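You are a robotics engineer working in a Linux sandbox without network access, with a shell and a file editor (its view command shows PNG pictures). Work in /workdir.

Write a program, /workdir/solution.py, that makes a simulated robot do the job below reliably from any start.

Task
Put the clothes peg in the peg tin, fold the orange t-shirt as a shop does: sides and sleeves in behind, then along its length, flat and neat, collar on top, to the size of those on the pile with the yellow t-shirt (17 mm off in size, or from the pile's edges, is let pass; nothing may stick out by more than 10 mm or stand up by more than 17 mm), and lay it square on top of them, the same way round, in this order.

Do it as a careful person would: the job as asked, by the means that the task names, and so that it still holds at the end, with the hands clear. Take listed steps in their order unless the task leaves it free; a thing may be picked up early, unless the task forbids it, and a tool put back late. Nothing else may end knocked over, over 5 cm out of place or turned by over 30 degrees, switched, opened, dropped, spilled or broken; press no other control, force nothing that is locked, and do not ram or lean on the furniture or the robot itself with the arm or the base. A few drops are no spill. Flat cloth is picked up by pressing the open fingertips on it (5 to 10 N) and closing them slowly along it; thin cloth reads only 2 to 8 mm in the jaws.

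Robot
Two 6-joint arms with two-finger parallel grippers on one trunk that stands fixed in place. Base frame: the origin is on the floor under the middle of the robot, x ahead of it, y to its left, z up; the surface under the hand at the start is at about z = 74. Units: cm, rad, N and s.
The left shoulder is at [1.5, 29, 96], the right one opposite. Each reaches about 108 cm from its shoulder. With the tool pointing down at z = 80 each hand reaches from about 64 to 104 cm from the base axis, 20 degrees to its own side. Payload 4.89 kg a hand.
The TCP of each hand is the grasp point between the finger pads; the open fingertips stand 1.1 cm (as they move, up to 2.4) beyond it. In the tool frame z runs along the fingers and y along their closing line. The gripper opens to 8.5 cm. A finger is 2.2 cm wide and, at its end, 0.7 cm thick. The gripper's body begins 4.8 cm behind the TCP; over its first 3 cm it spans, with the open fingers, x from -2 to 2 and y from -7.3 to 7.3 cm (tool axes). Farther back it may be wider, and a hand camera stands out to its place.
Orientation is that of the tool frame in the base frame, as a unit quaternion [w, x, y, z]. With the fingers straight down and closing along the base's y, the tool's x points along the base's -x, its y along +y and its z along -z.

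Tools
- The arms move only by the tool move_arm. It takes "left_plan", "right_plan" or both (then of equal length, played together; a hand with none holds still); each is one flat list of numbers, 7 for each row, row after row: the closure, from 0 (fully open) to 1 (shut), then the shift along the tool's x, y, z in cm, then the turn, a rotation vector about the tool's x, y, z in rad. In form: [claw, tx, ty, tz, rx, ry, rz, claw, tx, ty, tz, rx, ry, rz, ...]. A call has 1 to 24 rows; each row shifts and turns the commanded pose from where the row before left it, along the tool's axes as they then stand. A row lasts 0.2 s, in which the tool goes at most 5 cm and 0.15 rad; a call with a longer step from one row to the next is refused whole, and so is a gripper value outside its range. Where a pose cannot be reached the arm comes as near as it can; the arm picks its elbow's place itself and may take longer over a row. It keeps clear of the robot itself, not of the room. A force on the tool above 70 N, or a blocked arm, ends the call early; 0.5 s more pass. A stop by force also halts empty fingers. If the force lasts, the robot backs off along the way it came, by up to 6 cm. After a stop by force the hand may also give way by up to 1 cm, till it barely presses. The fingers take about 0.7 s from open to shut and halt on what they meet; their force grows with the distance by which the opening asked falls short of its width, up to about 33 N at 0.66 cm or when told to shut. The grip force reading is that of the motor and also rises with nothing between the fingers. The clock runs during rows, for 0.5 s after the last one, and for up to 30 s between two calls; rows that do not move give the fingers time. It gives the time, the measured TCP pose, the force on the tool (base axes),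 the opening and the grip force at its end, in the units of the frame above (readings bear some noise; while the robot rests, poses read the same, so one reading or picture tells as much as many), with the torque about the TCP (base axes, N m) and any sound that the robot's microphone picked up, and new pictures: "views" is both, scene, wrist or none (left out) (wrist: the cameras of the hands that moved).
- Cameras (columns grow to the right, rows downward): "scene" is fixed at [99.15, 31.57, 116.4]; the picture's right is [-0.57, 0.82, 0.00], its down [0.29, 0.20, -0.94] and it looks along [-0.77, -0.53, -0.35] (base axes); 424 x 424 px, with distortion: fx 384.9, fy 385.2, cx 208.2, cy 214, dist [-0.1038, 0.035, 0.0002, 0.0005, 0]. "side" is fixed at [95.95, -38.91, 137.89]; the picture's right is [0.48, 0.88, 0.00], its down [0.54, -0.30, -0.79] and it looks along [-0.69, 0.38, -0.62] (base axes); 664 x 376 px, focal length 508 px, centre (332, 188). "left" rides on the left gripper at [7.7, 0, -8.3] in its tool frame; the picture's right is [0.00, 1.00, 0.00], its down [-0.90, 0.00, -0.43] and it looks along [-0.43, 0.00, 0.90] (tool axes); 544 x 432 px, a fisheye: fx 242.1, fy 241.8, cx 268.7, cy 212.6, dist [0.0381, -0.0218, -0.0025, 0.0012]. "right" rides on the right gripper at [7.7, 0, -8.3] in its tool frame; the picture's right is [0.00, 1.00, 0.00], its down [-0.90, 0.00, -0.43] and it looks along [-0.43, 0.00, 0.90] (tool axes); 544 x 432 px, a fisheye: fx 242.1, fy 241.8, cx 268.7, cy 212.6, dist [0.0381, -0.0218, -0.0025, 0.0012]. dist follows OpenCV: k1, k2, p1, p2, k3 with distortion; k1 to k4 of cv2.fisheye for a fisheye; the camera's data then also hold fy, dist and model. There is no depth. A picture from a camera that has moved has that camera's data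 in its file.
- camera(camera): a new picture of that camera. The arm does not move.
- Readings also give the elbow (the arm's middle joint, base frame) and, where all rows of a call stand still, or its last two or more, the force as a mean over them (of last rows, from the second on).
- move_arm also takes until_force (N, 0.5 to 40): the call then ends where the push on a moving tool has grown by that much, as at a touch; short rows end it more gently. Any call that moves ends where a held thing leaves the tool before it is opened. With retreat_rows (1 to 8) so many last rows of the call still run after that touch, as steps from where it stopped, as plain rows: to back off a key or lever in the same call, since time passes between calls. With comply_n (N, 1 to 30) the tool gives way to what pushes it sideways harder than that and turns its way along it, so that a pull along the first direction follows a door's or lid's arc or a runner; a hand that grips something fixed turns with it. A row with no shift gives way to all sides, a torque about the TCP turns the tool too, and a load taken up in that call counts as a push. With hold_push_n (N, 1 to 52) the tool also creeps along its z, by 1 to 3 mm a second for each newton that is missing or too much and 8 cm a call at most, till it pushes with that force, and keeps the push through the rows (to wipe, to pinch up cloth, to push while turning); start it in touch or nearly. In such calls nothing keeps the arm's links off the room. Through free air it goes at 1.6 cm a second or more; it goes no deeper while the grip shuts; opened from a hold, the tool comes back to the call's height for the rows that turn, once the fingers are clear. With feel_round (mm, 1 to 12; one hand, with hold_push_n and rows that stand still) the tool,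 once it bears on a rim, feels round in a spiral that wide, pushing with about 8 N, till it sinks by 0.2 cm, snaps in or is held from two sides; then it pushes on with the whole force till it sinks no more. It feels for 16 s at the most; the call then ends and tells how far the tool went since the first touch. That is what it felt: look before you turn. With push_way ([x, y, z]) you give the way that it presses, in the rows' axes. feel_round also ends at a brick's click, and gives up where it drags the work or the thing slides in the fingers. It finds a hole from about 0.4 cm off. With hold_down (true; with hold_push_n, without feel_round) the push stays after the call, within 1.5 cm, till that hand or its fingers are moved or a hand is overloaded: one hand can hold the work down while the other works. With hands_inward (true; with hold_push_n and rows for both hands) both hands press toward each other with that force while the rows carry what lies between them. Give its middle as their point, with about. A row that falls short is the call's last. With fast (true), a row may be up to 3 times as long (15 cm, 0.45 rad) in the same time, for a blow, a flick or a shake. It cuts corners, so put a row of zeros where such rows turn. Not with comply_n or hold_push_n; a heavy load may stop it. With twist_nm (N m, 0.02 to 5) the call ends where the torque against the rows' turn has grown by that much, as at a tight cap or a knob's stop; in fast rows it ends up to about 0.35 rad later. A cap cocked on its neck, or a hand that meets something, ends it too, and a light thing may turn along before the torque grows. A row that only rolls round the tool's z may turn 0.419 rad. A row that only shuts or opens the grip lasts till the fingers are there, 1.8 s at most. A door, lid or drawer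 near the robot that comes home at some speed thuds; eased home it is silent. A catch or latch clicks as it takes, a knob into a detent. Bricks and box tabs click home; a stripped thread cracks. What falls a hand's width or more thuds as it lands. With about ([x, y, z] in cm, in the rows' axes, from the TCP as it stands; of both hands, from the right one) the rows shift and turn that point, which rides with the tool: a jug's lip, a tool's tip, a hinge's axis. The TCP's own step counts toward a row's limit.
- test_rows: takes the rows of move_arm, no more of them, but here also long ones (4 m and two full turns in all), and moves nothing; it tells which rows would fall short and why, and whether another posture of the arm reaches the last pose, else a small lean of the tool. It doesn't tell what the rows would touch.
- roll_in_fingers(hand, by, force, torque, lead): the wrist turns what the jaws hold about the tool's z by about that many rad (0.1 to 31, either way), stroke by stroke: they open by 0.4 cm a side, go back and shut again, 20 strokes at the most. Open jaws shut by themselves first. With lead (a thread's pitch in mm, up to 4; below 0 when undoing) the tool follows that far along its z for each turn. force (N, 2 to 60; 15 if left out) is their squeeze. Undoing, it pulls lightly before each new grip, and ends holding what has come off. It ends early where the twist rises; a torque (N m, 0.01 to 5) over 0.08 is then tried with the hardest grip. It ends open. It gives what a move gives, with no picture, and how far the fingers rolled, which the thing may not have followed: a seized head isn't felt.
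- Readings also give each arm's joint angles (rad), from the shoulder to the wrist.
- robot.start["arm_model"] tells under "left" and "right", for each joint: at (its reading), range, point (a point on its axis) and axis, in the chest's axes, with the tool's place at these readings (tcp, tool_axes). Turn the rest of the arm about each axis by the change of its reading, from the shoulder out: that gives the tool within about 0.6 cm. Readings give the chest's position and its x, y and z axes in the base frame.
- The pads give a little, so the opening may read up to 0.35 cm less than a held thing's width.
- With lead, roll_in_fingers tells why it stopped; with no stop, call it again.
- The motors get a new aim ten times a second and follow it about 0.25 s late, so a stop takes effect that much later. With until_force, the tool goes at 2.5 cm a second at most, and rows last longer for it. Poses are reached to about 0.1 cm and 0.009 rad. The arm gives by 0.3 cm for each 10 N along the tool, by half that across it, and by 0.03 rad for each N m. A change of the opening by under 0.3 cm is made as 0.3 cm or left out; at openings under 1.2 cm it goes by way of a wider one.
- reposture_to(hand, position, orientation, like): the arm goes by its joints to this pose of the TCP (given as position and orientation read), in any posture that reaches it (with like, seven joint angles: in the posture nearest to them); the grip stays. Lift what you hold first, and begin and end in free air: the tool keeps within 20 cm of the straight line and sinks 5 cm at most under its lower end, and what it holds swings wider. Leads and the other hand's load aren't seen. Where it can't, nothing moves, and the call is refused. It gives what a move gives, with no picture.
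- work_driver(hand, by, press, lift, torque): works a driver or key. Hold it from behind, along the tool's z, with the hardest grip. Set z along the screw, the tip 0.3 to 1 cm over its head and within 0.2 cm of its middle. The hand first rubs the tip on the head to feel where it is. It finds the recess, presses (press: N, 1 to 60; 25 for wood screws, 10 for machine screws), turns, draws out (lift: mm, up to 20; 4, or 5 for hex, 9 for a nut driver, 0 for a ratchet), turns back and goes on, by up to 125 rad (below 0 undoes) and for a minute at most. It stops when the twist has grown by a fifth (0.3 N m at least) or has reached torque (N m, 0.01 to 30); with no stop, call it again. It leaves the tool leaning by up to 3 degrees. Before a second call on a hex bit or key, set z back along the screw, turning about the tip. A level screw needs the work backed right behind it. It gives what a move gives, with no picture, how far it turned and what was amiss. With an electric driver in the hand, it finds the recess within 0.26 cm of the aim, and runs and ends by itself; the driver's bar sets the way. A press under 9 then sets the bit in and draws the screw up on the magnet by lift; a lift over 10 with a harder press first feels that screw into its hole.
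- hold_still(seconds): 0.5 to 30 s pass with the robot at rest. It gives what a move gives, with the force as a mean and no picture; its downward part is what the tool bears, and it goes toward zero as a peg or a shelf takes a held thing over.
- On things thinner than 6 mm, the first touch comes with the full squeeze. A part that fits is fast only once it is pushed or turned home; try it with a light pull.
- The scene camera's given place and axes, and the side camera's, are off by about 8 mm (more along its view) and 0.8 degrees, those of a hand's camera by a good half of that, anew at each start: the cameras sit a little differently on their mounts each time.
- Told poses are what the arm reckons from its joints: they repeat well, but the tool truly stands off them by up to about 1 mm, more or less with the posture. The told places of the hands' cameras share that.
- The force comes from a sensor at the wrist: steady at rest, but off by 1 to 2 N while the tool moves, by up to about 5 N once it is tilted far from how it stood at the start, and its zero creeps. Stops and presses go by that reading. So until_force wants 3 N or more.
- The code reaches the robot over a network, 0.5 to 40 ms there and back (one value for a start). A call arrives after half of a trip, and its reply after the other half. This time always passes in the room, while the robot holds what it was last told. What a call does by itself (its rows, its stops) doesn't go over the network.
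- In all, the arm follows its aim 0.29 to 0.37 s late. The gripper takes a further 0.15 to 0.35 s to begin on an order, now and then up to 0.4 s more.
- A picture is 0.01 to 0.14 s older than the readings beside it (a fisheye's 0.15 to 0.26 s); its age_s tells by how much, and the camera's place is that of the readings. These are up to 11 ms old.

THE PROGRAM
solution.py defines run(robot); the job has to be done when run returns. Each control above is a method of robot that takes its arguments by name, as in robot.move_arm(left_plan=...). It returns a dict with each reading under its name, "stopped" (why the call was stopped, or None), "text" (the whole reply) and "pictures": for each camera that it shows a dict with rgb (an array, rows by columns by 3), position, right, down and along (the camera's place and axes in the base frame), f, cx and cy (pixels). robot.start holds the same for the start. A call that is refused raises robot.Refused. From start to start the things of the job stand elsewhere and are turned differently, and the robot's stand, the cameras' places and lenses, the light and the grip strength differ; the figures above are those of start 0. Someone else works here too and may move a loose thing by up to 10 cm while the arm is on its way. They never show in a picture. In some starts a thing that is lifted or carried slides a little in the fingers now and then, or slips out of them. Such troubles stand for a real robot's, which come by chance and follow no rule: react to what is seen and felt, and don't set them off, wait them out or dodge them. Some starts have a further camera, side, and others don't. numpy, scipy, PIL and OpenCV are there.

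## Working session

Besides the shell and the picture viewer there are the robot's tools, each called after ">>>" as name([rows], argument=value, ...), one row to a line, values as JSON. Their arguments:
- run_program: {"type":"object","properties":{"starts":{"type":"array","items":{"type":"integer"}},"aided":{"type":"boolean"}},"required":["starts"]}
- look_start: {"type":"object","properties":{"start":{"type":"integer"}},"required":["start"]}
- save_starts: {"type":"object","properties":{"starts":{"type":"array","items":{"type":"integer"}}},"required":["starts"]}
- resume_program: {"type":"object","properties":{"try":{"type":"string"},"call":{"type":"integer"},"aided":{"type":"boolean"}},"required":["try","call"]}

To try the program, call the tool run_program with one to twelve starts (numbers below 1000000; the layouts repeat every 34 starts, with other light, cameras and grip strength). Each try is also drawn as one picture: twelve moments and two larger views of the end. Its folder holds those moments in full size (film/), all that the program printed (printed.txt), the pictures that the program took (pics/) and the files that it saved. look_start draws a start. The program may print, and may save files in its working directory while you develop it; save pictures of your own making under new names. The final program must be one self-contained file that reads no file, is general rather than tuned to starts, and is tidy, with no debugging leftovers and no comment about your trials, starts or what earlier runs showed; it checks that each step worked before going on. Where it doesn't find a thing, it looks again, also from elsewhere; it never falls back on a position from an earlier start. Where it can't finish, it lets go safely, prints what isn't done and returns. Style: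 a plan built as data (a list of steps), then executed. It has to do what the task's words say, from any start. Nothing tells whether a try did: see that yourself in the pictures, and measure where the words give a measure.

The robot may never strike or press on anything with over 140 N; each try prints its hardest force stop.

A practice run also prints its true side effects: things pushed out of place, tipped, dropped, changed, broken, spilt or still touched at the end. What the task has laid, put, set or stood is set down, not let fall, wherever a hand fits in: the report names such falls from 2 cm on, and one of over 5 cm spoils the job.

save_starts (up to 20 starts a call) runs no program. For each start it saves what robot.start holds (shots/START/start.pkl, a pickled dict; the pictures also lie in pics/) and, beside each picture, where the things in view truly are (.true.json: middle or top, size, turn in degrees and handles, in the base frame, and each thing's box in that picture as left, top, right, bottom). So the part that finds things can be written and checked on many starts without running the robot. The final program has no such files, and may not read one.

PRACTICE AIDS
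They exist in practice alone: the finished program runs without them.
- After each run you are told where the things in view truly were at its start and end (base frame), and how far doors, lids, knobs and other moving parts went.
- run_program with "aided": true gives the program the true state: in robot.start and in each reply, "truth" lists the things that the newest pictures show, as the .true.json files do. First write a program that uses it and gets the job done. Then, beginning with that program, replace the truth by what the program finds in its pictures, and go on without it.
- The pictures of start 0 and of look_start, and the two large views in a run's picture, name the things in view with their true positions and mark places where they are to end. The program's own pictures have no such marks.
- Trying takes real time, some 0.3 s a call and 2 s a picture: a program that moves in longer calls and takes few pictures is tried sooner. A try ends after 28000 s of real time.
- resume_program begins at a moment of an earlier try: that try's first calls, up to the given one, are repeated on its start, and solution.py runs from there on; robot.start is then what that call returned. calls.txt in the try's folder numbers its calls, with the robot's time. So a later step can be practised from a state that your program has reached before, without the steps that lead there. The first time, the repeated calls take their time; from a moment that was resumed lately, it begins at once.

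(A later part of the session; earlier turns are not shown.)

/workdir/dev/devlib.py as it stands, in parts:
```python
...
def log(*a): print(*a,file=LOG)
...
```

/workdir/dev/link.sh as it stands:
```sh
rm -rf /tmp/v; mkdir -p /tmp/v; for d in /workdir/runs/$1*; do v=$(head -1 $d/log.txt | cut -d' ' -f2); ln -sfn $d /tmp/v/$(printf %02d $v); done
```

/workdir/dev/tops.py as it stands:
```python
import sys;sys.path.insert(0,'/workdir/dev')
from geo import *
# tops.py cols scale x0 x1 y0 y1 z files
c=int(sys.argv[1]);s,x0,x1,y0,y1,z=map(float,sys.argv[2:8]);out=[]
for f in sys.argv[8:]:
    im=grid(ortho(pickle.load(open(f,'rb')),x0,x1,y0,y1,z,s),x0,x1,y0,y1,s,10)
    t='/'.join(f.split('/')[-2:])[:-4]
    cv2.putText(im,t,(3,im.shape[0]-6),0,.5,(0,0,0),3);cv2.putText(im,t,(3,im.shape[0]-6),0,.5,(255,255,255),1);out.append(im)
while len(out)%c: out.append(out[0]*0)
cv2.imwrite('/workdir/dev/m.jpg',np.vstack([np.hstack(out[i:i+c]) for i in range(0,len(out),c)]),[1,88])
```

>>> run_program(starts=[408,442,476,510,544,578,612,646,680,714,748,782], aided=true)

```text
start 408: the program ran to its end; ended at 199 s after 102 calls; force stops 0; side effects: none; picture: runs/014_start408/film.png
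truly, at the start (base frame, cm): clothes peg middle [47.6, -8.5, 74.8], turned 168.0 degrees; peg tin top [45.9, 9.2, 74.4], turned -91.0 degrees; orange t-shirt middle [53.7, -20.2, 77.2], its own corners (two of the hem, then the upper outer ends) [[46.0, -22.1, 74.1], [53.0, -20.0, 74.1], [60.3, -29.1, 74.1], [47.0, -13.6, 74.1]], the middle of its top edge [62.4, -21.0, 74.5], 20% lying open; peg tin middle [45.9, 9.2, 76.0], turned -91.0 degrees; miniature television middle [73.5, -61.0, 76.7], turned -86.0 degrees; folded yellow t-shirt middle [76.4, 3.6, 77.1], turned -66.0 degrees; folded blue t-shirt middle [77.2, 4.3, 75.0], turned -69.0 degrees; miniature window shade middle [81.3, -59.0, 75.4], turned -88.0 degrees; mug middle [70.0, 38.0, 80.7], turned -70.0 degrees; miniature fireplace middle [89.2, -59.0, 81.5], turned -84.0 degrees
truly, at the end (base frame, cm): clothes peg middle [45.9, 9.2, 75.2], turned 180.0 degrees; peg tin top [45.9, 9.2, 74.4], turned -91.0 degrees; orange t-shirt middle [76.0, 3.4, 79.7], its own corners (two of the hem, then the upper outer ends) [[82.3, 12.8, 78.3], [82.0, 2.6, 78.9], [80.3, 4.5, 80.7], [80.1, 3.6, 79.8]], the middle of its top edge [87.4, 7.0, 78.4], 31% lying open; folded yellow t-shirt middle [76.4, 3.6, 77.1], turned -66.0 degrees; folded blue t-shirt middle [77.2, 4.3, 75.0], turned -69.0 degrees; miniature television middle [73.5, -61.0, 76.7], turned -86.0 degrees; peg tin middle [45.9, 9.2, 76.0], turned -91.0 degrees; kettle switch middle [84.3, 37.3, 79.8], turned to 0.0 degrees (shut 0.0, open 14.0); mug middle [70.0, 38.0, 80.7], turned -70.0 degrees; miniature window shade middle [81.3, -59.0, 75.4], turned -88.0 degrees; kettle lid middle [94.1, 42.5, 97.5], turned to -0.0 degrees (shut 0.0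, open 82.0)
truly, parts that move: kettle switch turns from 0 (shut) to 14 (open) degrees: 0 at the start, 0 to 0 on the way, 0 at the end; kettle lid turns from 0 (shut) to 82 (open) degrees: -0 at the start, -0 to -0 on the way, -0 at the end
variant 6

start 442: the program ran to its end; ended at 189 s after 101 calls; force stops 0; side effects: none; picture: runs/014_start442/film.png
truly, at the start (base frame, cm): clothes peg middle [47.6, -8.5, 74.8], turned 168.0 degrees; peg tin top [45.9, 9.2, 74.4], turned -91.0 degrees; orange t-shirt middle [53.7, -20.2, 77.2], its own corners (two of the hem, then the upper outer ends) [[46.0, -22.1, 74.1], [53.0, -20.0, 74.1], [60.3, -29.1, 74.1], [47.0, -13.6, 74.1]], the middle of its top edge [62.4, -21.0, 74.5], 20% lying open; miniature television middle [73.5, -61.0, 76.7], turned -86.0 degrees; miniature window shade middle [81.3, -59.0, 75.4], turned -88.0 degrees; mug middle [70.0, 38.0, 80.7], turned -70.0 degrees; folded yellow t-shirt middle [76.4, 3.6, 77.1], turned -66.0 degrees; miniature fireplace middle [89.2, -59.0, 81.5], turned -84.0 degrees; peg tin middle [45.9, 9.2, 76.0], turned -91.0 degrees; folded blue t-shirt middle [77.2, 4.3, 75.0], turned -69.0 degrees; miniature canvas middle [73.5, -70.5, 75.3], turned -90.0 degrees; kettle switch middle [84.3, 37.3, 79.8], turned to 0.0 degrees (shut 0.0, open 14.0); kettle lid middle [94.1, 42.5, 97.5], turned to -0.0 degrees (shut 0.0, open 82.0); miniature cabinet middle [81.5, -73.0, 76.8], turned -86.0 degrees
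truly, at the end (base frame, cm): clothes peg middle [45.9, 9.2, 75.2], turned 180.0 degrees; peg tin top [45.9, 9.2, 74.4], turned -91.0 degrees; orange t-shirt middle [77.0, 3.7, 79.2], its own corners (two of the hem, then the upper outer ends) [[80.0, 15.7, 75.7], [85.3, 0.2, 78.9], [85.3, 1.4, 78.8], [80.9, 13.7, 78.7]], the middle of its top edge [88.6, 6.1, 77.8], 36% lying open; folded yellow t-shirt middle [76.4, 3.6, 77.1], turned -66.0 degrees; folded blue t-shirt middle [77.2, 4.3, 75.0], turned -69.0 degrees; miniature television middle [73.5, -61.0, 76.7], turned -86.0 degrees; peg tin middle [45.9, 9.2, 76.0], turned -91.0 degrees; kettle switch middle [84.3, 37.3, 79.8], turned to 0.0 degrees (shut 0.0, open 14.0); miniature window shade middle [81.3, -59.0, 75.4], turned -88.0 degrees; kettle lid middle [94.1, 42.5, 97.5], turned to -0.0 degrees (shut 0.0, open 82.0); mug middle [70.0, 38.0, 80.7], turned -70.0 degrees
truly, parts that move: kettle switch turns from 0 (shut) to 14 (open) degrees: 0 at the start, 0 to 0 on the way, 0 at the end; kettle lid turns from 0 (shut) to 82 (open) degrees: -0 at the start, -0 to -0 on the way, -0 at the end
variant 8

start 476: the program ran to its end; ended at 182 s after 95 calls; force stops 0; side effects: none; picture: runs/014_start476/film.png
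truly, at the start (base frame, cm): clothes peg middle [47.6, -8.5, 74.8], turned 168.0 degrees; peg tin top [45.9, 9.2, 74.4], turned -91.0 degrees; orange t-shirt middle [53.7, -20.2, 77.2], its own corners (two of the hem, then the upper outer ends) [[46.0, -22.1, 74.1], [53.0, -20.0, 74.1], [60.3, -29.1, 74.1], [47.0, -13.6, 74.1]], the middle of its top edge [62.4, -21.0, 74.5], 20% lying open; peg tin middle [45.9, 9.2, 76.0], turned -91.0 degrees; miniature television middle [73.5, -61.0, 76.7], turned -86.0 degrees; folded yellow t-shirt middle [76.4, 3.6, 77.1], turned -66.0 degrees; folded blue t-shirt middle [77.2, 4.3, 75.0], turned -69.0 degrees; miniature window shade middle [81.3, -59.0, 75.4], turned -88.0 degrees; miniature fireplace middle [89.2, -59.0, 81.5], turned -84.0 degrees; mug middle [70.0, 38.0, 80.7], turned -70.0 degrees; miniature canvas middle [73.5, -70.5, 75.3], turned -90.0 degrees
truly, at the end (base frame, cm): clothes peg middle [45.9, 9.2, 75.2], turned 179.0 degrees; peg tin top [45.9, 9.2, 74.4], turned -91.0 degrees; orange t-shirt middle [76.3, 3.9, 79.4], its own corners (two of the hem, then the upper outer ends) [[78.5, 15.3, 75.0], [84.7, 0.4, 80.9], [81.1, 2.3, 80.0], [81.8, 11.1, 78.3]], the middle of its top edge [88.2, 5.9, 78.1], 34% lying open; folded yellow t-shirt middle [76.4, 3.6, 77.1], turned -66.0 degrees; folded blue t-shirt middle [77.2, 4.3, 75.0], turned -69.0 degrees; miniature television middle [73.5, -61.0, 76.7], turned -86.0 degrees; peg tin middle [45.9, 9.2, 76.0], turned -91.0 degrees; kettle switch middle [84.3, 37.3, 79.8], turned to 0.0 degrees (shut 0.0, open 14.0); miniature window shade middle [81.3, -59.0, 75.4], turned -88.0 degrees; kettle lid middle [94.1, 42.5, 97.5], turned to -0.0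 degrees (shut 0.0, open 82.0); mug middle [70.0, 38.0, 80.7], turned -70.0 degrees
truly, parts that move: kettle switch turns from 0 (shut) to 14 (open) degrees: 0 at the start, 0 to 0 on the way, 0 at the end; kettle lid turns from 0 (shut) to 82 (open) degrees: -0 at the start, -0 to -0 on the way, -0 at the end
variant 0

start 510: the program ran to its end; ended at 189 s after 100 calls; force stops 0; side effects: none; picture: runs/014_start510/film.png
truly, at the start (base frame, cm): clothes peg middle [47.6, -8.5, 74.8], turned 168.0 degrees; peg tin top [45.9, 9.2, 74.4], turned -91.0 degrees; orange t-shirt middle [53.7, -20.2, 77.2], its own corners (two of the hem, then the upper outer ends) [[46.0, -22.1, 74.1], [53.0, -20.0, 74.1], [60.3, -29.0, 74.1], [47.0, -13.6, 74.1]], the middle of its top edge [62.4, -21.0, 74.5], 20% lying open; peg tin middle [45.9, 9.2, 76.0], turned -91.0 degrees; miniature television middle [73.5, -61.0, 76.7], turned -86.0 degrees; folded yellow t-shirt middle [76.4, 3.6, 77.1], turned -66.0 degrees; miniature window shade middle [81.3, -59.0, 75.4], turned -88.0 degrees; folded blue t-shirt middle [77.2, 4.3, 75.0], turned -69.0 degrees; miniature fireplace middle [89.2, -59.0, 81.5], turned -84.0 degrees; miniature canvas middle [73.5, -70.5, 75.3], turned -90.0 degrees; mug middle [70.0, 38.0, 80.7], turned -70.0 degrees
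truly, at the end (base frame, cm): clothes peg middle [45.9, 9.3, 75.2], turned -180.0 degrees; peg tin top [45.9, 9.2, 74.4], turned -91.0 degrees; orange t-shirt middle [76.2, 3.6, 79.4], its own corners (two of the hem, then the upper outer ends) [[79.2, 16.0, 74.4], [86.0, 2.3, 79.1], [79.3, 0.0, 80.1], [81.0, 7.6, 78.6]], the middle of its top edge [86.9, 8.3, 78.2], 33% lying open; folded yellow t-shirt middle [76.5, 3.7, 77.1], turned -66.0 degrees; folded blue t-shirt middle [77.2, 4.3, 75.0], turned -69.0 degrees; miniature television middle [73.5, -61.0, 76.7], turned -86.0 degrees; peg tin middle [45.9, 9.2, 76.0], turned -91.0 degrees; kettle switch middle [84.3, 37.3, 79.8], turned to 0.0 degrees (shut 0.0, open 14.0); kettle lid middle [94.0, 42.5, 97.5], turned to -0.0 degrees (shut 0.0, open 82.0); mug middle [70.0, 38.0, 80.7], turned -70.0 degrees; miniature window shade middle [81.3, -59.0, 75.4], turned -88.0 degrees
truly, parts that move: kettle switch turns from 0 (shut) to 14 (open) degrees: 0 at the start, 0 to 0 on the way, 0 at the end; kettle lid turns from 0 (shut) to 82 (open) degrees: -0 at the start, -0 to -0 on the way, -0 at the end
variant 4

start 544: the program ran to its end; ended at 184 s after 90 calls; force stops 0; side effects: none; picture: runs/014_start544/film.png
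truly, at the start (base frame, cm): clothes peg middle [47.6, -8.5, 74.8], turned 168.0 degrees; peg tin top [45.9, 9.2, 74.4], turned -91.0 degrees; orange t-shirt middle [53.7, -20.2, 77.2], its own corners (two of the hem, then the upper outer ends) [[46.0, -22.1, 74.1], [53.0, -20.0, 74.1], [60.3, -29.0, 74.1], [47.0, -13.6, 74.1]], the middle of its top edge [62.4, -21.0, 74.5], 20% lying open; peg tin middle [45.9, 9.2, 76.0], turned -91.0 degrees; folded yellow t-shirt middle [76.4, 3.6, 77.1], turned -66.0 degrees; folded blue t-shirt middle [77.2, 4.3, 75.0], turned -69.0 degrees; mug middle [70.0, 38.0, 80.7], turned -70.0 degrees; miniature television middle [73.5, -61.0, 76.7], turned -86.0 degrees
truly, at the end (base frame, cm): clothes peg middle [46.0, 9.2, 75.2], turned -180.0 degrees; peg tin top [45.9, 9.2, 74.4], turned -91.0 degrees; orange t-shirt middle [74.6, 2.8, 79.8], its own corners (two of the hem, then the upper outer ends) [[81.0, 7.0, 78.3], [82.5, 3.0, 78.8], [79.5, 0.2, 80.2], [77.5, 4.9, 80.5]], the middle of its top edge [85.1, 9.2, 78.3], 30% lying open; folded yellow t-shirt middle [76.4, 3.6, 77.1], turned -66.0 degrees; folded blue t-shirt middle [77.2, 4.3, 75.0], turned -69.0 degrees; miniature television middle [73.5, -61.0, 76.7], turned -86.0 degrees; peg tin middle [45.9, 9.2, 76.0], turned -91.0 degrees; kettle switch middle [84.3, 37.3, 79.8], turned to 0.0 degrees (shut 0.0, open 14.0); miniature window shade middle [81.3, -59.0, 75.4], turned -88.0 degrees; kettle lid middle [94.0, 42.5, 97.5], turned to -0.0 degrees (shut 0.0, open 82.0); mug middle [70.0, 38.0, 80.7], turned -70.0 degrees
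truly, parts that move: kettle switch turns from 0 (shut) to 14 (open) degrees: 0 at the start, 0 to 0 on the way, 0 at the end; kettle lid turns from 0 (shut) to 82 (open) degrees: -0 at the start, -0 to -0 on the way, -0 at the end
variant 10

start 578: the program ran to its end; ended at 197 s after 103 calls; force stops 0; side effects: none; picture: runs/014_start578/film.png
truly, at the start (base frame, cm): clothes peg middle [47.6, -8.5, 74.8], turned 168.0 degrees; peg tin top [45.9, 9.2, 74.4], turned -91.0 degrees; orange t-shirt middle [53.7, -20.2, 77.2], its own corners (two of the hem, then the upper outer ends) [[46.0, -22.1, 74.1], [53.0, -20.0, 74.1], [60.3, -29.1, 74.1], [47.0, -13.6, 74.1]], the middle of its top edge [62.4, -21.0, 74.5], 20% lying open; peg tin middle [45.9, 9.2, 76.0], turned -91.0 degrees; folded yellow t-shirt middle [76.4, 3.6, 77.1], turned -66.0 degrees; folded blue t-shirt middle [77.2, 4.3, 75.0], turned -69.0 degrees; mug middle [70.0, 38.0, 80.7], turned -70.0 degrees; miniature television middle [73.5, -61.0, 76.7], turned -86.0 degrees; miniature window shade middle [81.3, -59.0, 75.4], turned -88.0 degrees; miniature fireplace middle [89.2, -59.0, 81.5], turned -84.0 degrees; kettle switch middle [84.3, 37.3, 79.8], turned to 0.0 degrees (shut 0.0, open 14.0)
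truly, at the end (base frame, cm): clothes peg middle [45.9, 9.2, 75.2], turned 180.0 degrees; peg tin top [45.9, 9.2, 74.4], turned -91.0 degrees; orange t-shirt middle [74.3, 3.4, 79.8], its own corners (two of the hem, then the upper outer ends) [[77.9, 11.6, 79.6], [78.7, -4.6, 78.7], [79.8, 6.5, 79.3], [76.6, 5.0, 79.1]], the middle of its top edge [86.1, 9.2, 78.5], 31% lying open; folded yellow t-shirt middle [76.5, 3.7, 77.1], turned -65.0 degrees; folded blue t-shirt middle [77.2, 4.3, 75.0], turned -69.0 degrees; miniature television middle [73.5, -61.0, 76.7], turned -86.0 degrees; peg tin middle [45.9, 9.2, 76.0], turned -91.0 degrees; kettle switch middle [84.3, 37.3, 79.8], turned to 0.0 degrees (shut 0.0, open 14.0); kettle lid middle [94.1, 42.5, 97.5], turned to -0.0 degrees (shut 0.0, open 82.0); miniature window shade middle [81.3, -59.0, 75.4], turned -88.0 degrees; mug middle [70.0, 38.0, 80.7], turned -70.0 degrees
truly, parts that move: kettle switch turns from 0 (shut) to 14 (open) degrees: 0 at the start, 0 to 0 on the way, 0 at the end; kettle lid turns from 0 (shut) to 82 (open) degrees: -0 at the start, -0 to -0 on the way, -0 at the end
variant 3

start 612: the program ran to its end; ended at 196 s after 100 calls; force stops 0; side effects: none; picture: runs/014_start612/film.png
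truly, at the start (base frame, cm): clothes peg middle [47.6, -8.5, 74.8], turned 168.0 degrees; peg tin top [45.9, 9.2, 74.4], turned -91.0 degrees; orange t-shirt middle [53.7, -20.2, 77.2], its own corners (two of the hem, then the upper outer ends) [[46.0, -22.1, 74.1], [53.0, -20.0, 74.1], [60.3, -29.1, 74.1], [47.0, -13.6, 74.1]], the middle of its top edge [62.4, -21.0, 74.5], 20% lying open; peg tin middle [45.9, 9.2, 76.0], turned -91.0 degrees; miniature television middle [73.5, -61.0, 76.7], turned -86.0 degrees; folded yellow t-shirt middle [76.4, 3.6, 77.1], turned -66.0 degrees; mug middle [70.0, 38.0, 80.7], turned -70.0 degrees; folded blue t-shirt middle [77.2, 4.3, 75.0], turned -69.0 degrees; miniature window shade middle [81.3, -59.0, 75.4], turned -88.0 degrees; miniature fireplace middle [89.2, -59.0, 81.5], turned -84.0 degrees; miniature canvas middle [73.5, -70.5, 75.3], turned -90.0 degrees
truly, at the end (base frame, cm): clothes peg middle [45.9, 9.2, 75.2], turned 180.0 degrees; peg tin top [45.9, 9.2, 74.4], turned -91.0 degrees; orange t-shirt middle [75.7, 3.7, 79.4], its own corners (two of the hem, then the upper outer ends) [[79.8, 9.3, 78.8], [83.1, 5.5, 78.5], [82.6, 4.5, 80.0], [79.6, 8.6, 79.1]], the middle of its top edge [86.8, 9.1, 78.3], 33% lying open; folded yellow t-shirt middle [76.8, 4.2, 77.1], turned -62.0 degrees; folded blue t-shirt middle [77.2, 4.3, 75.0], turned -68.0 degrees; miniature television middle [73.5, -61.0, 76.7], turned -86.0 degrees; peg tin middle [45.9, 9.2, 76.0], turned -91.0 degrees; kettle switch middle [84.3, 37.3, 79.8], turned to 0.0 degrees (shut 0.0, open 14.0); kettle lid middle [94.1, 42.5, 97.5], turned to -0.0 degrees (shut 0.0, open 82.0); mug middle [70.0, 38.0, 80.7], turned -70.0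 degrees; miniature window shade middle [81.3, -59.0, 75.4], turned -88.0 degrees
truly, parts that move: kettle switch turns from 0 (shut) to 14 (open) degrees: 0 at the start, 0 to 0 on the way, 0 at the end; kettle lid turns from 0 (shut) to 82 (open) degrees: -0 at the start, -0 to -0 on the way, -0 at the end
variant 5

start 646: the program ran to its end; ended at 199 s after 101 calls; force stops 0; side effects: none; picture: runs/014_start646/film.png
truly, at the start (base frame, cm): clothes peg middle [47.6, -8.5, 74.8], turned 168.0 degrees; peg tin top [45.9, 9.2, 74.4], turned -91.0 degrees; orange t-shirt middle [53.7, -20.2, 77.2], its own corners (two of the hem, then the upper outer ends) [[46.0, -22.1, 74.1], [53.0, -20.0, 74.1], [60.3, -29.1, 74.1], [47.0, -13.6, 74.1]], the middle of its top edge [62.4, -21.0, 74.5], 20% lying open; peg tin middle [45.9, 9.2, 76.0], turned -91.0 degrees; miniature television middle [73.5, -61.0, 76.7], turned -86.0 degrees; folded yellow t-shirt middle [76.4, 3.6, 77.1], turned -66.0 degrees; folded blue t-shirt middle [77.2, 4.3, 75.0], turned -69.0 degrees; miniature window shade middle [81.3, -59.0, 75.4], turned -88.0 degrees; miniature fireplace middle [89.2, -59.0, 81.5], turned -84.0 degrees; miniature canvas middle [73.5, -70.5, 75.3], turned -90.0 degrees; mug middle [70.0, 38.0, 80.7], turned -70.0 degrees; miniature cabinet middle [81.5, -73.0, 76.8], turned -86.0 degrees
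truly, at the end (base frame, cm): clothes peg middle [45.9, 9.2, 75.2], turned -180.0 degrees; peg tin top [45.9, 9.2, 74.4], turned -91.0 degrees; orange t-shirt middle [73.9, 2.0, 79.6], its own corners (two of the hem, then the upper outer ends) [[80.6, 9.5, 78.4], [80.1, 2.3, 78.8], [77.7, -2.4, 80.5], [77.4, 4.4, 79.9]], the middle of its top edge [85.3, 7.1, 78.3], 31% lying open; folded yellow t-shirt middle [76.5, 3.8, 77.1], turned -65.0 degrees; folded blue t-shirt middle [77.2, 4.3, 75.0], turned -69.0 degrees; miniature television middle [73.5, -61.0, 76.7], turned -86.0 degrees; peg tin middle [45.9, 9.2, 76.0], turned -91.0 degrees; kettle switch middle [84.3, 37.3, 79.8], turned to 0.0 degrees (shut 0.0, open 14.0); mug middle [70.0, 38.0, 80.7], turned -70.0 degrees; kettle lid middle [94.1, 42.5, 97.5], turned to -0.0 degrees (shut 0.0, open 82.0); miniature window shade middle [81.3, -59.0, 75.4], turned -88.0 degrees
truly, parts that move: kettle switch turns from 0 (shut) to 14 (open) degrees: 0 at the start, 0 to 0 on the way, 0 at the end; kettle lid turns from 0 (shut) to 82 (open) degrees: -0 at the start, -0 to -0 on the way, -0 at the end
variant 11

start 680: the program ran to its end; ended at 196 s after 99 calls; force stops 0; side effects: none; picture: runs/014_start680/film.png
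truly, at the start (base frame, cm): clothes peg middle [47.6, -8.5, 74.8], turned 168.0 degrees; peg tin top [45.9, 9.2, 74.4], turned -91.0 degrees; orange t-shirt middle [53.7, -20.2, 77.2], its own corners (two of the hem, then the upper outer ends) [[46.0, -22.1, 74.1], [53.0, -20.0, 74.1], [60.3, -29.1, 74.1], [47.0, -13.6, 74.1]], the middle of its top edge [62.4, -21.0, 74.5], 20% lying open; folded yellow t-shirt middle [76.4, 3.6, 77.1], turned -66.0 degrees; mug middle [70.0, 38.0, 80.7], turned -70.0 degrees; folded blue t-shirt middle [77.2, 4.3, 75.0], turned -69.0 degrees; peg tin middle [45.9, 9.2, 76.0], turned -91.0 degrees; kettle switch middle [84.3, 37.3, 79.8], turned to 0.0 degrees (shut 0.0, open 14.0); kettle lid middle [94.1, 42.5, 97.5], turned to -0.0 degrees (shut 0.0, open 82.0); miniature television middle [73.5, -61.0, 76.7], turned -86.0 degrees
truly, at the end (base frame, cm): clothes peg middle [45.9, 9.2, 75.2], turned -180.0 degrees; peg tin top [45.9, 9.2, 74.4], turned -91.0 degrees; orange t-shirt middle [74.5, 3.9, 79.5], its own corners (two of the hem, then the upper outer ends) [[77.5, 16.1, 76.5], [82.1, 3.7, 79.0], [76.7, 7.3, 80.2], [78.6, 4.3, 79.2]], the middle of its top edge [86.3, 8.7, 78.3], 31% lying open; folded yellow t-shirt middle [76.5, 3.7, 77.1], turned -65.0 degrees; folded blue t-shirt middle [77.2, 4.3, 75.0], turned -69.0 degrees; miniature television middle [73.5, -61.0, 76.7], turned -86.0 degrees; peg tin middle [45.9, 9.2, 76.0], turned -91.0 degrees; kettle switch middle [84.3, 37.3, 79.8], turned to 0.0 degrees (shut 0.0, open 14.0); kettle lid middle [94.1, 42.5, 97.5], turned to -0.0 degrees (shut 0.0, open 82.0); mug middle [70.0, 38.0, 80.7], turned -70.0 degrees; miniature window shade middle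 [81.3, -59.0, 75.4], turned -88.0 degrees
truly, parts that move: kettle switch turns from 0 (shut) to 14 (open) degrees: 0 at the start, 0 to 0 on the way, 0 at the end; kettle lid turns from 0 (shut) to 82 (open) degrees: -0 at the start, -0 to -0 on the way, -0 at the end
variant 1

start 714: the program ran to its end; ended at 186 s after 98 calls; force stops 0; side effects: none; picture: runs/014_start714/film.png
truly, at the start (base frame, cm): clothes peg middle [47.6, -8.5, 74.8], turned 168.0 degrees; peg tin top [45.9, 9.2, 74.4], turned -91.0 degrees; orange t-shirt middle [53.7, -20.2, 77.2], its own corners (two of the hem, then the upper outer ends) [[46.0, -22.1, 74.1], [53.0, -20.0, 74.1], [60.3, -29.1, 74.1], [47.0, -13.6, 74.1]], the middle of its top edge [62.4, -21.0, 74.5], 20% lying open; miniature television middle [73.5, -61.0, 76.7], turned -86.0 degrees; folded yellow t-shirt middle [76.4, 3.6, 77.1], turned -66.0 degrees; mug middle [70.0, 38.0, 80.7], turned -70.0 degrees; miniature fireplace middle [89.2, -59.0, 81.5], turned -84.0 degrees; miniature window shade middle [81.3, -59.0, 75.4], turned -88.0 degrees; peg tin middle [45.9, 9.2, 76.0], turned -91.0 degrees; folded blue t-shirt middle [77.2, 4.3, 75.0], turned -69.0 degrees; miniature canvas middle [73.5, -70.5, 75.3], turned -90.0 degrees; kettle switch middle [84.3, 37.3, 79.8], turned to 0.0 degrees (shut 0.0, open 14.0); miniature cabinet middle [81.5, -73.0, 76.8], turned -86.0 degrees
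truly, at the end (base frame, cm): clothes peg middle [45.9, 9.2, 75.2], turned 180.0 degrees; peg tin top [45.9, 9.2, 74.4], turned -91.0 degrees; orange t-shirt middle [74.9, 2.8, 79.6], its own corners (two of the hem, then the upper outer ends) [[78.6, 12.1, 78.3], [82.2, 0.6, 79.1], [80.2, -1.1, 80.3], [76.2, 3.3, 80.3]], the middle of its top edge [85.8, 8.1, 78.3], 33% lying open; folded yellow t-shirt middle [76.7, 4.1, 77.1], turned -64.0 degrees; folded blue t-shirt middle [77.2, 4.3, 75.0], turned -68.0 degrees; miniature television middle [73.5, -61.0, 76.7], turned -86.0 degrees; peg tin middle [45.9, 9.2, 76.0], turned -91.0 degrees; kettle switch middle [84.3, 37.3, 79.8], turned to 0.0 degrees (shut 0.0, open 14.0); kettle lid middle [94.1, 42.5, 97.5], turned to -0.0 degrees (shut 0.0, open 82.0); mug middle [70.0, 38.0, 80.7], turned -70.0 degrees; miniature window shade middle [81.3, -59.0, 75.4], turned -88.0 degrees
truly, parts that move: kettle switch turns from 0 (shut) to 14 (open) degrees: 0 at the start, 0 to 0 on the way, 0 at the end; kettle lid turns from 0 (shut) to 82 (open) degrees: -0 at the start, -0 to -0 on the way, -0 at the end
variant 7

start 748: the program ran to its end; ended at 201 s after 101 calls; force stops 0; side effects: none; picture: runs/014_start748/film.png
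truly, at the start (base frame, cm): clothes peg middle [47.6, -8.5, 74.8], turned 168.0 degrees; peg tin top [45.9, 9.2, 74.4], turned -91.0 degrees; orange t-shirt middle [53.7, -20.2, 77.2], its own corners (two of the hem, then the upper outer ends) [[46.0, -22.1, 74.1], [53.0, -20.0, 74.1], [60.3, -29.0, 74.1], [47.0, -13.6, 74.1]], the middle of its top edge [62.4, -21.0, 74.5], 20% lying open; peg tin middle [45.9, 9.2, 76.0], turned -91.0 degrees; folded yellow t-shirt middle [76.4, 3.6, 77.1], turned -66.0 degrees; mug middle [70.0, 38.0, 80.7], turned -70.0 degrees; folded blue t-shirt middle [77.2, 4.3, 75.0], turned -69.0 degrees
truly, at the end (base frame, cm): clothes peg middle [45.9, 9.2, 75.2], turned -180.0 degrees; peg tin top [45.9, 9.2, 74.4], turned -91.0 degrees; orange t-shirt middle [74.8, 2.1, 79.4], its own corners (two of the hem, then the upper outer ends) [[83.0, 6.4, 78.7], [82.8, 3.5, 78.9], [79.2, -0.7, 80.6], [76.7, 4.6, 79.8]], the middle of its top edge [85.7, 7.6, 78.3], 30% lying open; folded yellow t-shirt middle [76.4, 3.6, 77.1], turned -66.0 degrees; folded blue t-shirt middle [77.2, 4.3, 75.0], turned -69.0 degrees; miniature television middle [73.5, -61.0, 76.7], turned -86.0 degrees; peg tin middle [45.9, 9.2, 76.0], turned -91.0 degrees; kettle switch middle [84.3, 37.3, 79.8], turned to 0.0 degrees (shut 0.0, open 14.0); mug middle [70.0, 38.0, 80.7], turned -70.0 degrees; kettle lid middle [94.0, 42.5, 97.5], turned to -0.0 degrees (shut 0.0, open 82.0); miniature window shade middle [81.3, -59.0, 75.4], turned -88.0 degrees
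truly, parts that move: kettle switch turns from 0 (shut) to 14 (open) degrees: 0 at the start, 0 to 0 on the way, 0 at the end; kettle lid turns from 0 (shut) to 82 (open) degrees: -0 at the start, -0 to -0 on the way, -0 at the end
variant 9

start 782: the program ran to its end; ended at 192 s after 97 calls; force stops 0; side effects: none; picture: runs/014_start782/film.png
truly, at the start (base frame, cm): clothes peg middle [47.6, -8.5, 74.8], turned 168.0 degrees; peg tin top [45.9, 9.2, 74.4], turned -91.0 degrees; orange t-shirt middle [53.7, -20.2, 77.2], its own corners (two of the hem, then the upper outer ends) [[46.0, -22.1, 74.1], [53.0, -20.0, 74.1], [60.3, -29.0, 74.1], [47.0, -13.6, 74.1]], the middle of its top edge [62.4, -21.0, 74.5], 20% lying open; peg tin middle [45.9, 9.2, 76.0], turned -91.0 degrees; miniature television middle [73.5, -61.0, 76.7], turned -86.0 degrees; folded yellow t-shirt middle [76.4, 3.6, 77.1], turned -66.0 degrees; miniature window shade middle [81.3, -59.0, 75.4], turned -88.0 degrees; folded blue t-shirt middle [77.2, 4.3, 75.0], turned -69.0 degrees; miniature fireplace middle [89.2, -59.0, 81.5], turned -84.0 degrees
truly, at the end (base frame, cm): clothes peg middle [45.9, 9.2, 75.2], turned -180.0 degrees; peg tin top [45.9, 9.2, 74.4], turned -91.0 degrees; orange t-shirt middle [76.2, 3.3, 79.7], its own corners (two of the hem, then the upper outer ends) [[80.8, 13.2, 78.5], [83.9, -1.4, 78.5], [81.0, 3.6, 79.9], [81.7, 7.1, 78.4]], the middle of its top edge [86.9, 7.4, 78.4], 32% lying open; folded yellow t-shirt middle [76.5, 3.7, 77.1], turned -66.0 degrees; folded blue t-shirt middle [77.2, 4.3, 75.0], turned -69.0 degrees; miniature television middle [73.5, -61.0, 76.7], turned -86.0 degrees; peg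 tin middle [45.9, 9.2, 76.0], turned -91.0 degrees; kettle switch middle [84.3, 37.3, 79.8], turned to 0.0 degrees (shut 0.0, open 14.0); miniature window shade middle [81.3, -59.0, 75.4], turned -88.0 degrees; kettle lid middle [94.0, 42.5, 97.5], turned to -0.0 degrees (shut 0.0, open 82.0); mug middle [70.0, 38.0, 80.7], turned -70.0 degrees
truly, parts that move: kettle switch turns from 0 (shut) to 14 (open) degrees: 0 at the start, 0 to 0 on the way, 0 at the end; kettle lid turns from 0 (shut) to 82 (open) degrees: -0 at the start, -0 to -0 on the way, -0 at the end
variant 2
```

```bash
cd /workdir; sh dev/link.sh 014; python3 dev/tops.py 6 4 30 90 -62 -2 74.3 /tmp/v/*/p*cufflay_r.pkl /tmp/v/*/p*hemlay_r.pkl; for v in /tmp/v/*; do echo $(basename $v) $(basename $(readlink $v)) $(grep "taut" $v/log.txt) $(grep -c "left the tool" $v/log.txt) $(grep -c "out of reach" $v/log.txt); done
```

```text
00 014_start476 taut 21.0 [0.5, 0.9, 1.2, 1.0, 1.0, 1.3] taut 14.81 [0.4, 0.7, 1.3] 0 0
01 014_start680 taut 22.0 [0.1, 0.5, 0.4, 0.3, 0.4, 0.3, 0.4, 0.4, 0.5, 0.5] taut 15.41 [0.2, 0.6, 0.8, 1.1, 1.6] 0 0
02 014_start782 taut 22.0 [0.4, 0.5, 0.5, 0.3, 0.2, 0.6, 0.7, 0.4, 0.4, 0.4] taut 15.61 [0.3, 0.4, 0.9, 1.0, 1.4] 0 0
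03 014_start578 taut 22.0 [-0.1, -0.2, 0.3, 0.3, 0.3, 0.2, 0.5, 0.4, 0.5, 0.4] taut 14.93 [-0.2, 0.3, 0.7, 1.0, 2.0] 0 0
04 014_start510 taut 22.0 [0.2, 0.3, 0.3, 0.2, 0.5, 0.3, 0.8, 1.1, 1.1, 1.6] taut 15.09 [-0.0, -0.3, 0.1, 0.8, 1.4] 0 0
05 014_start612 taut 22.0 [-0.2, 0.4, 0.4, 0.1, 0.4, 0.3, 0.3, 0.5, 0.5, 0.5] taut 15.37 [0.2, 0.2, 0.8, 1.1, 1.8] 0 0
06 014_start408 taut 22.0 [0.2, 0.1, 0.2, 0.2, 0.3, 0.3, 0.5, 0.3, 0.3, 0.5] taut 15.61 [0.0, -0.1, 0.1, 0.6, 0.9, 1.5] 0 0
07 014_start714 taut 22.0 [-0.3, -0.3, 0.3, 0.2, 0.1, 0.2, 0.2, 0.5, 0.2, 0.7] taut 14.17 [0.5, 1.0, 0.8, 1.0, 1.8] 0 0
08 014_start442 taut 21.5 [0.2, 0.5, 0.3, 0.5, 0.7, 0.8, 1.2, 1.4] taut 14.66 [0.0, 0.3, 0.7, 1.0, 1.5] 0 0
09 014_start748 taut 22.0 [-0.0, 0.1, 0.3, 0.4, 0.1, 0.2, 0.2, 0.3, 0.4, 0.7] taut 15.21 [0.3, 0.7, 1.1, 1.4] 0 0
10 014_start544 taut 20.0 [0.6, 1.3] taut 13.79 [0.3, 0.3, 0.8, 0.7, 1.1, 1.4] 0 0
11 014_start646 taut 22.0 [0.0, 0.1, 0.2, 0.3, 0.3, 0.3, 0.5, 0.4, 0.8, 0.8] taut 14.58 [0.2, 0.5, 0.6, 1.2, 1.7] 0 0
```

View /workdir/dev/m.jpg

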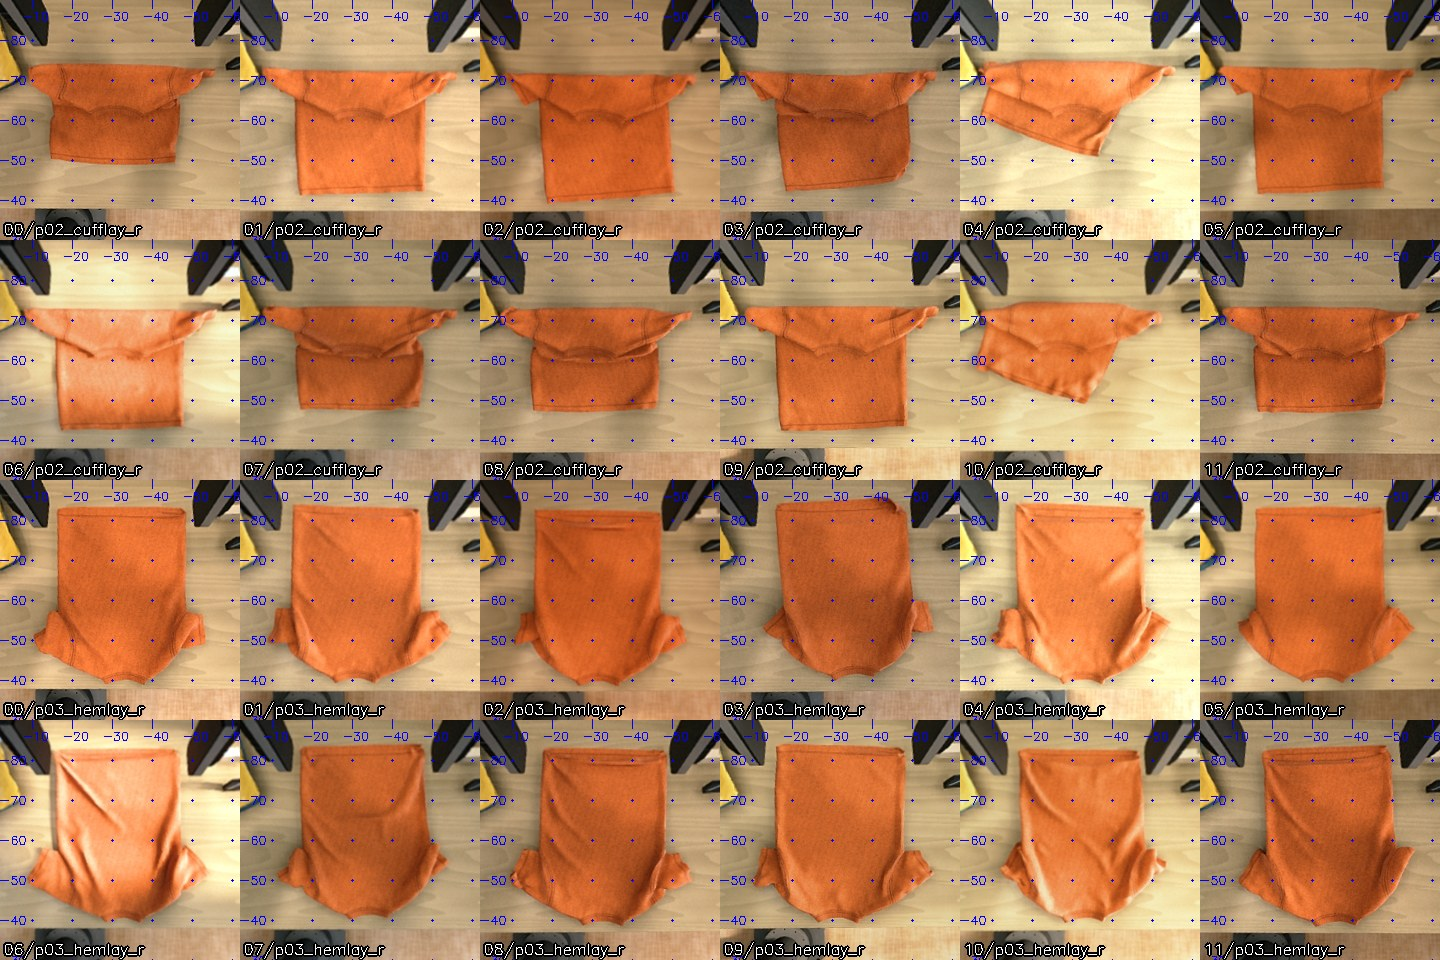

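```bash
cd /workdir; python3 dev/tops.py 12 4 36 86 -47 -17 74.8 /tmp/v/*/p*flap_r.pkl; cp dev/m.jpg /tmp/a.jpg; python3 dev/tops.py 6 8 36 66 -47 -17 75.5 /tmp/v/*/p*stack_r.pkl; cp dev/m.jpg /tmp/b.jpg;  python3 dev/tops.py 6 7.5 60 92 -12 20 79.5 /tmp/v/*/p*end_l.pkl; python3 -c "
import cv2,numpy as np
cv2.imwrite('dev/m.jpg',np.vstack([cv2.imread(f) for f in('/tmp/a.jpg','/tmp/b.jpg','dev/m.jpg')]),[1,90])"
python3 - <<'E'
import re,glob,numpy as np
for d in sorted(glob.glob('/tmp/v/*')):
    L=open(d+'/log.txt').read().split('\n');o=[]
    for i,l in enumerate(L):
        m=re.match(r'\[\d+\] (look flap|look stack|up|free|drag|over|end) ',l)
        if m:
            c=np.array(eval(L[i+1].split('neck')[0]));top=L[i+1].split('top')[1].split()[0]
            o.append(f"{m[1][-5:]} {np.linalg.norm(c[0]-c[1]):.0f}"+(f"/{top}" if m[1] in('look flap','look stack','end') else ''))
    print(d[-2:],' | '.join(o))
E
```

```text
00  flap 5/77.7 | stack 7/78.5 | up 15 | free 16 | over 16 | end 17/82.1
01  flap 6/78.7 | stack 8/78.7 | up 10 | free 10 | over 11 | end 13/82.6
02  flap 5/78.1 | stack 8/78.5 | drag 9 | end 15/82.3
03  flap 9/78.5 | stack 11/79.9 | drag 13 | end 16/82.8
04  flap 2/78.3 | stack 2/78.7 | up 13 | free 14 | over 14 | end 16/82.0
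05  flap 2/78.1 | stack 3/78.1 | up 4 | free 5 | over 5 | end 5/81.5
06  flap 4/77.8 | stack 5/78.8 | drag 6 | end 10/82.0
07  flap 3/78.7 | stack 6/80.9 | drag 10 | end 12/82.5
08  flap 2/78.4 | stack 1/78.3 | up 16 | free 17 | over 17 | end 17/81.5
09  flap 3/78.1 | stack 4/79.4 | up 2 | free 2 | over 2 | end 3/81.8
10  flap 1/77.9 | stack 1/79.9 | drag 4 | end 4/82.7
11  flap 1/78.0 | stack 2/79.1 | drag 5 | end 7/82.4
```

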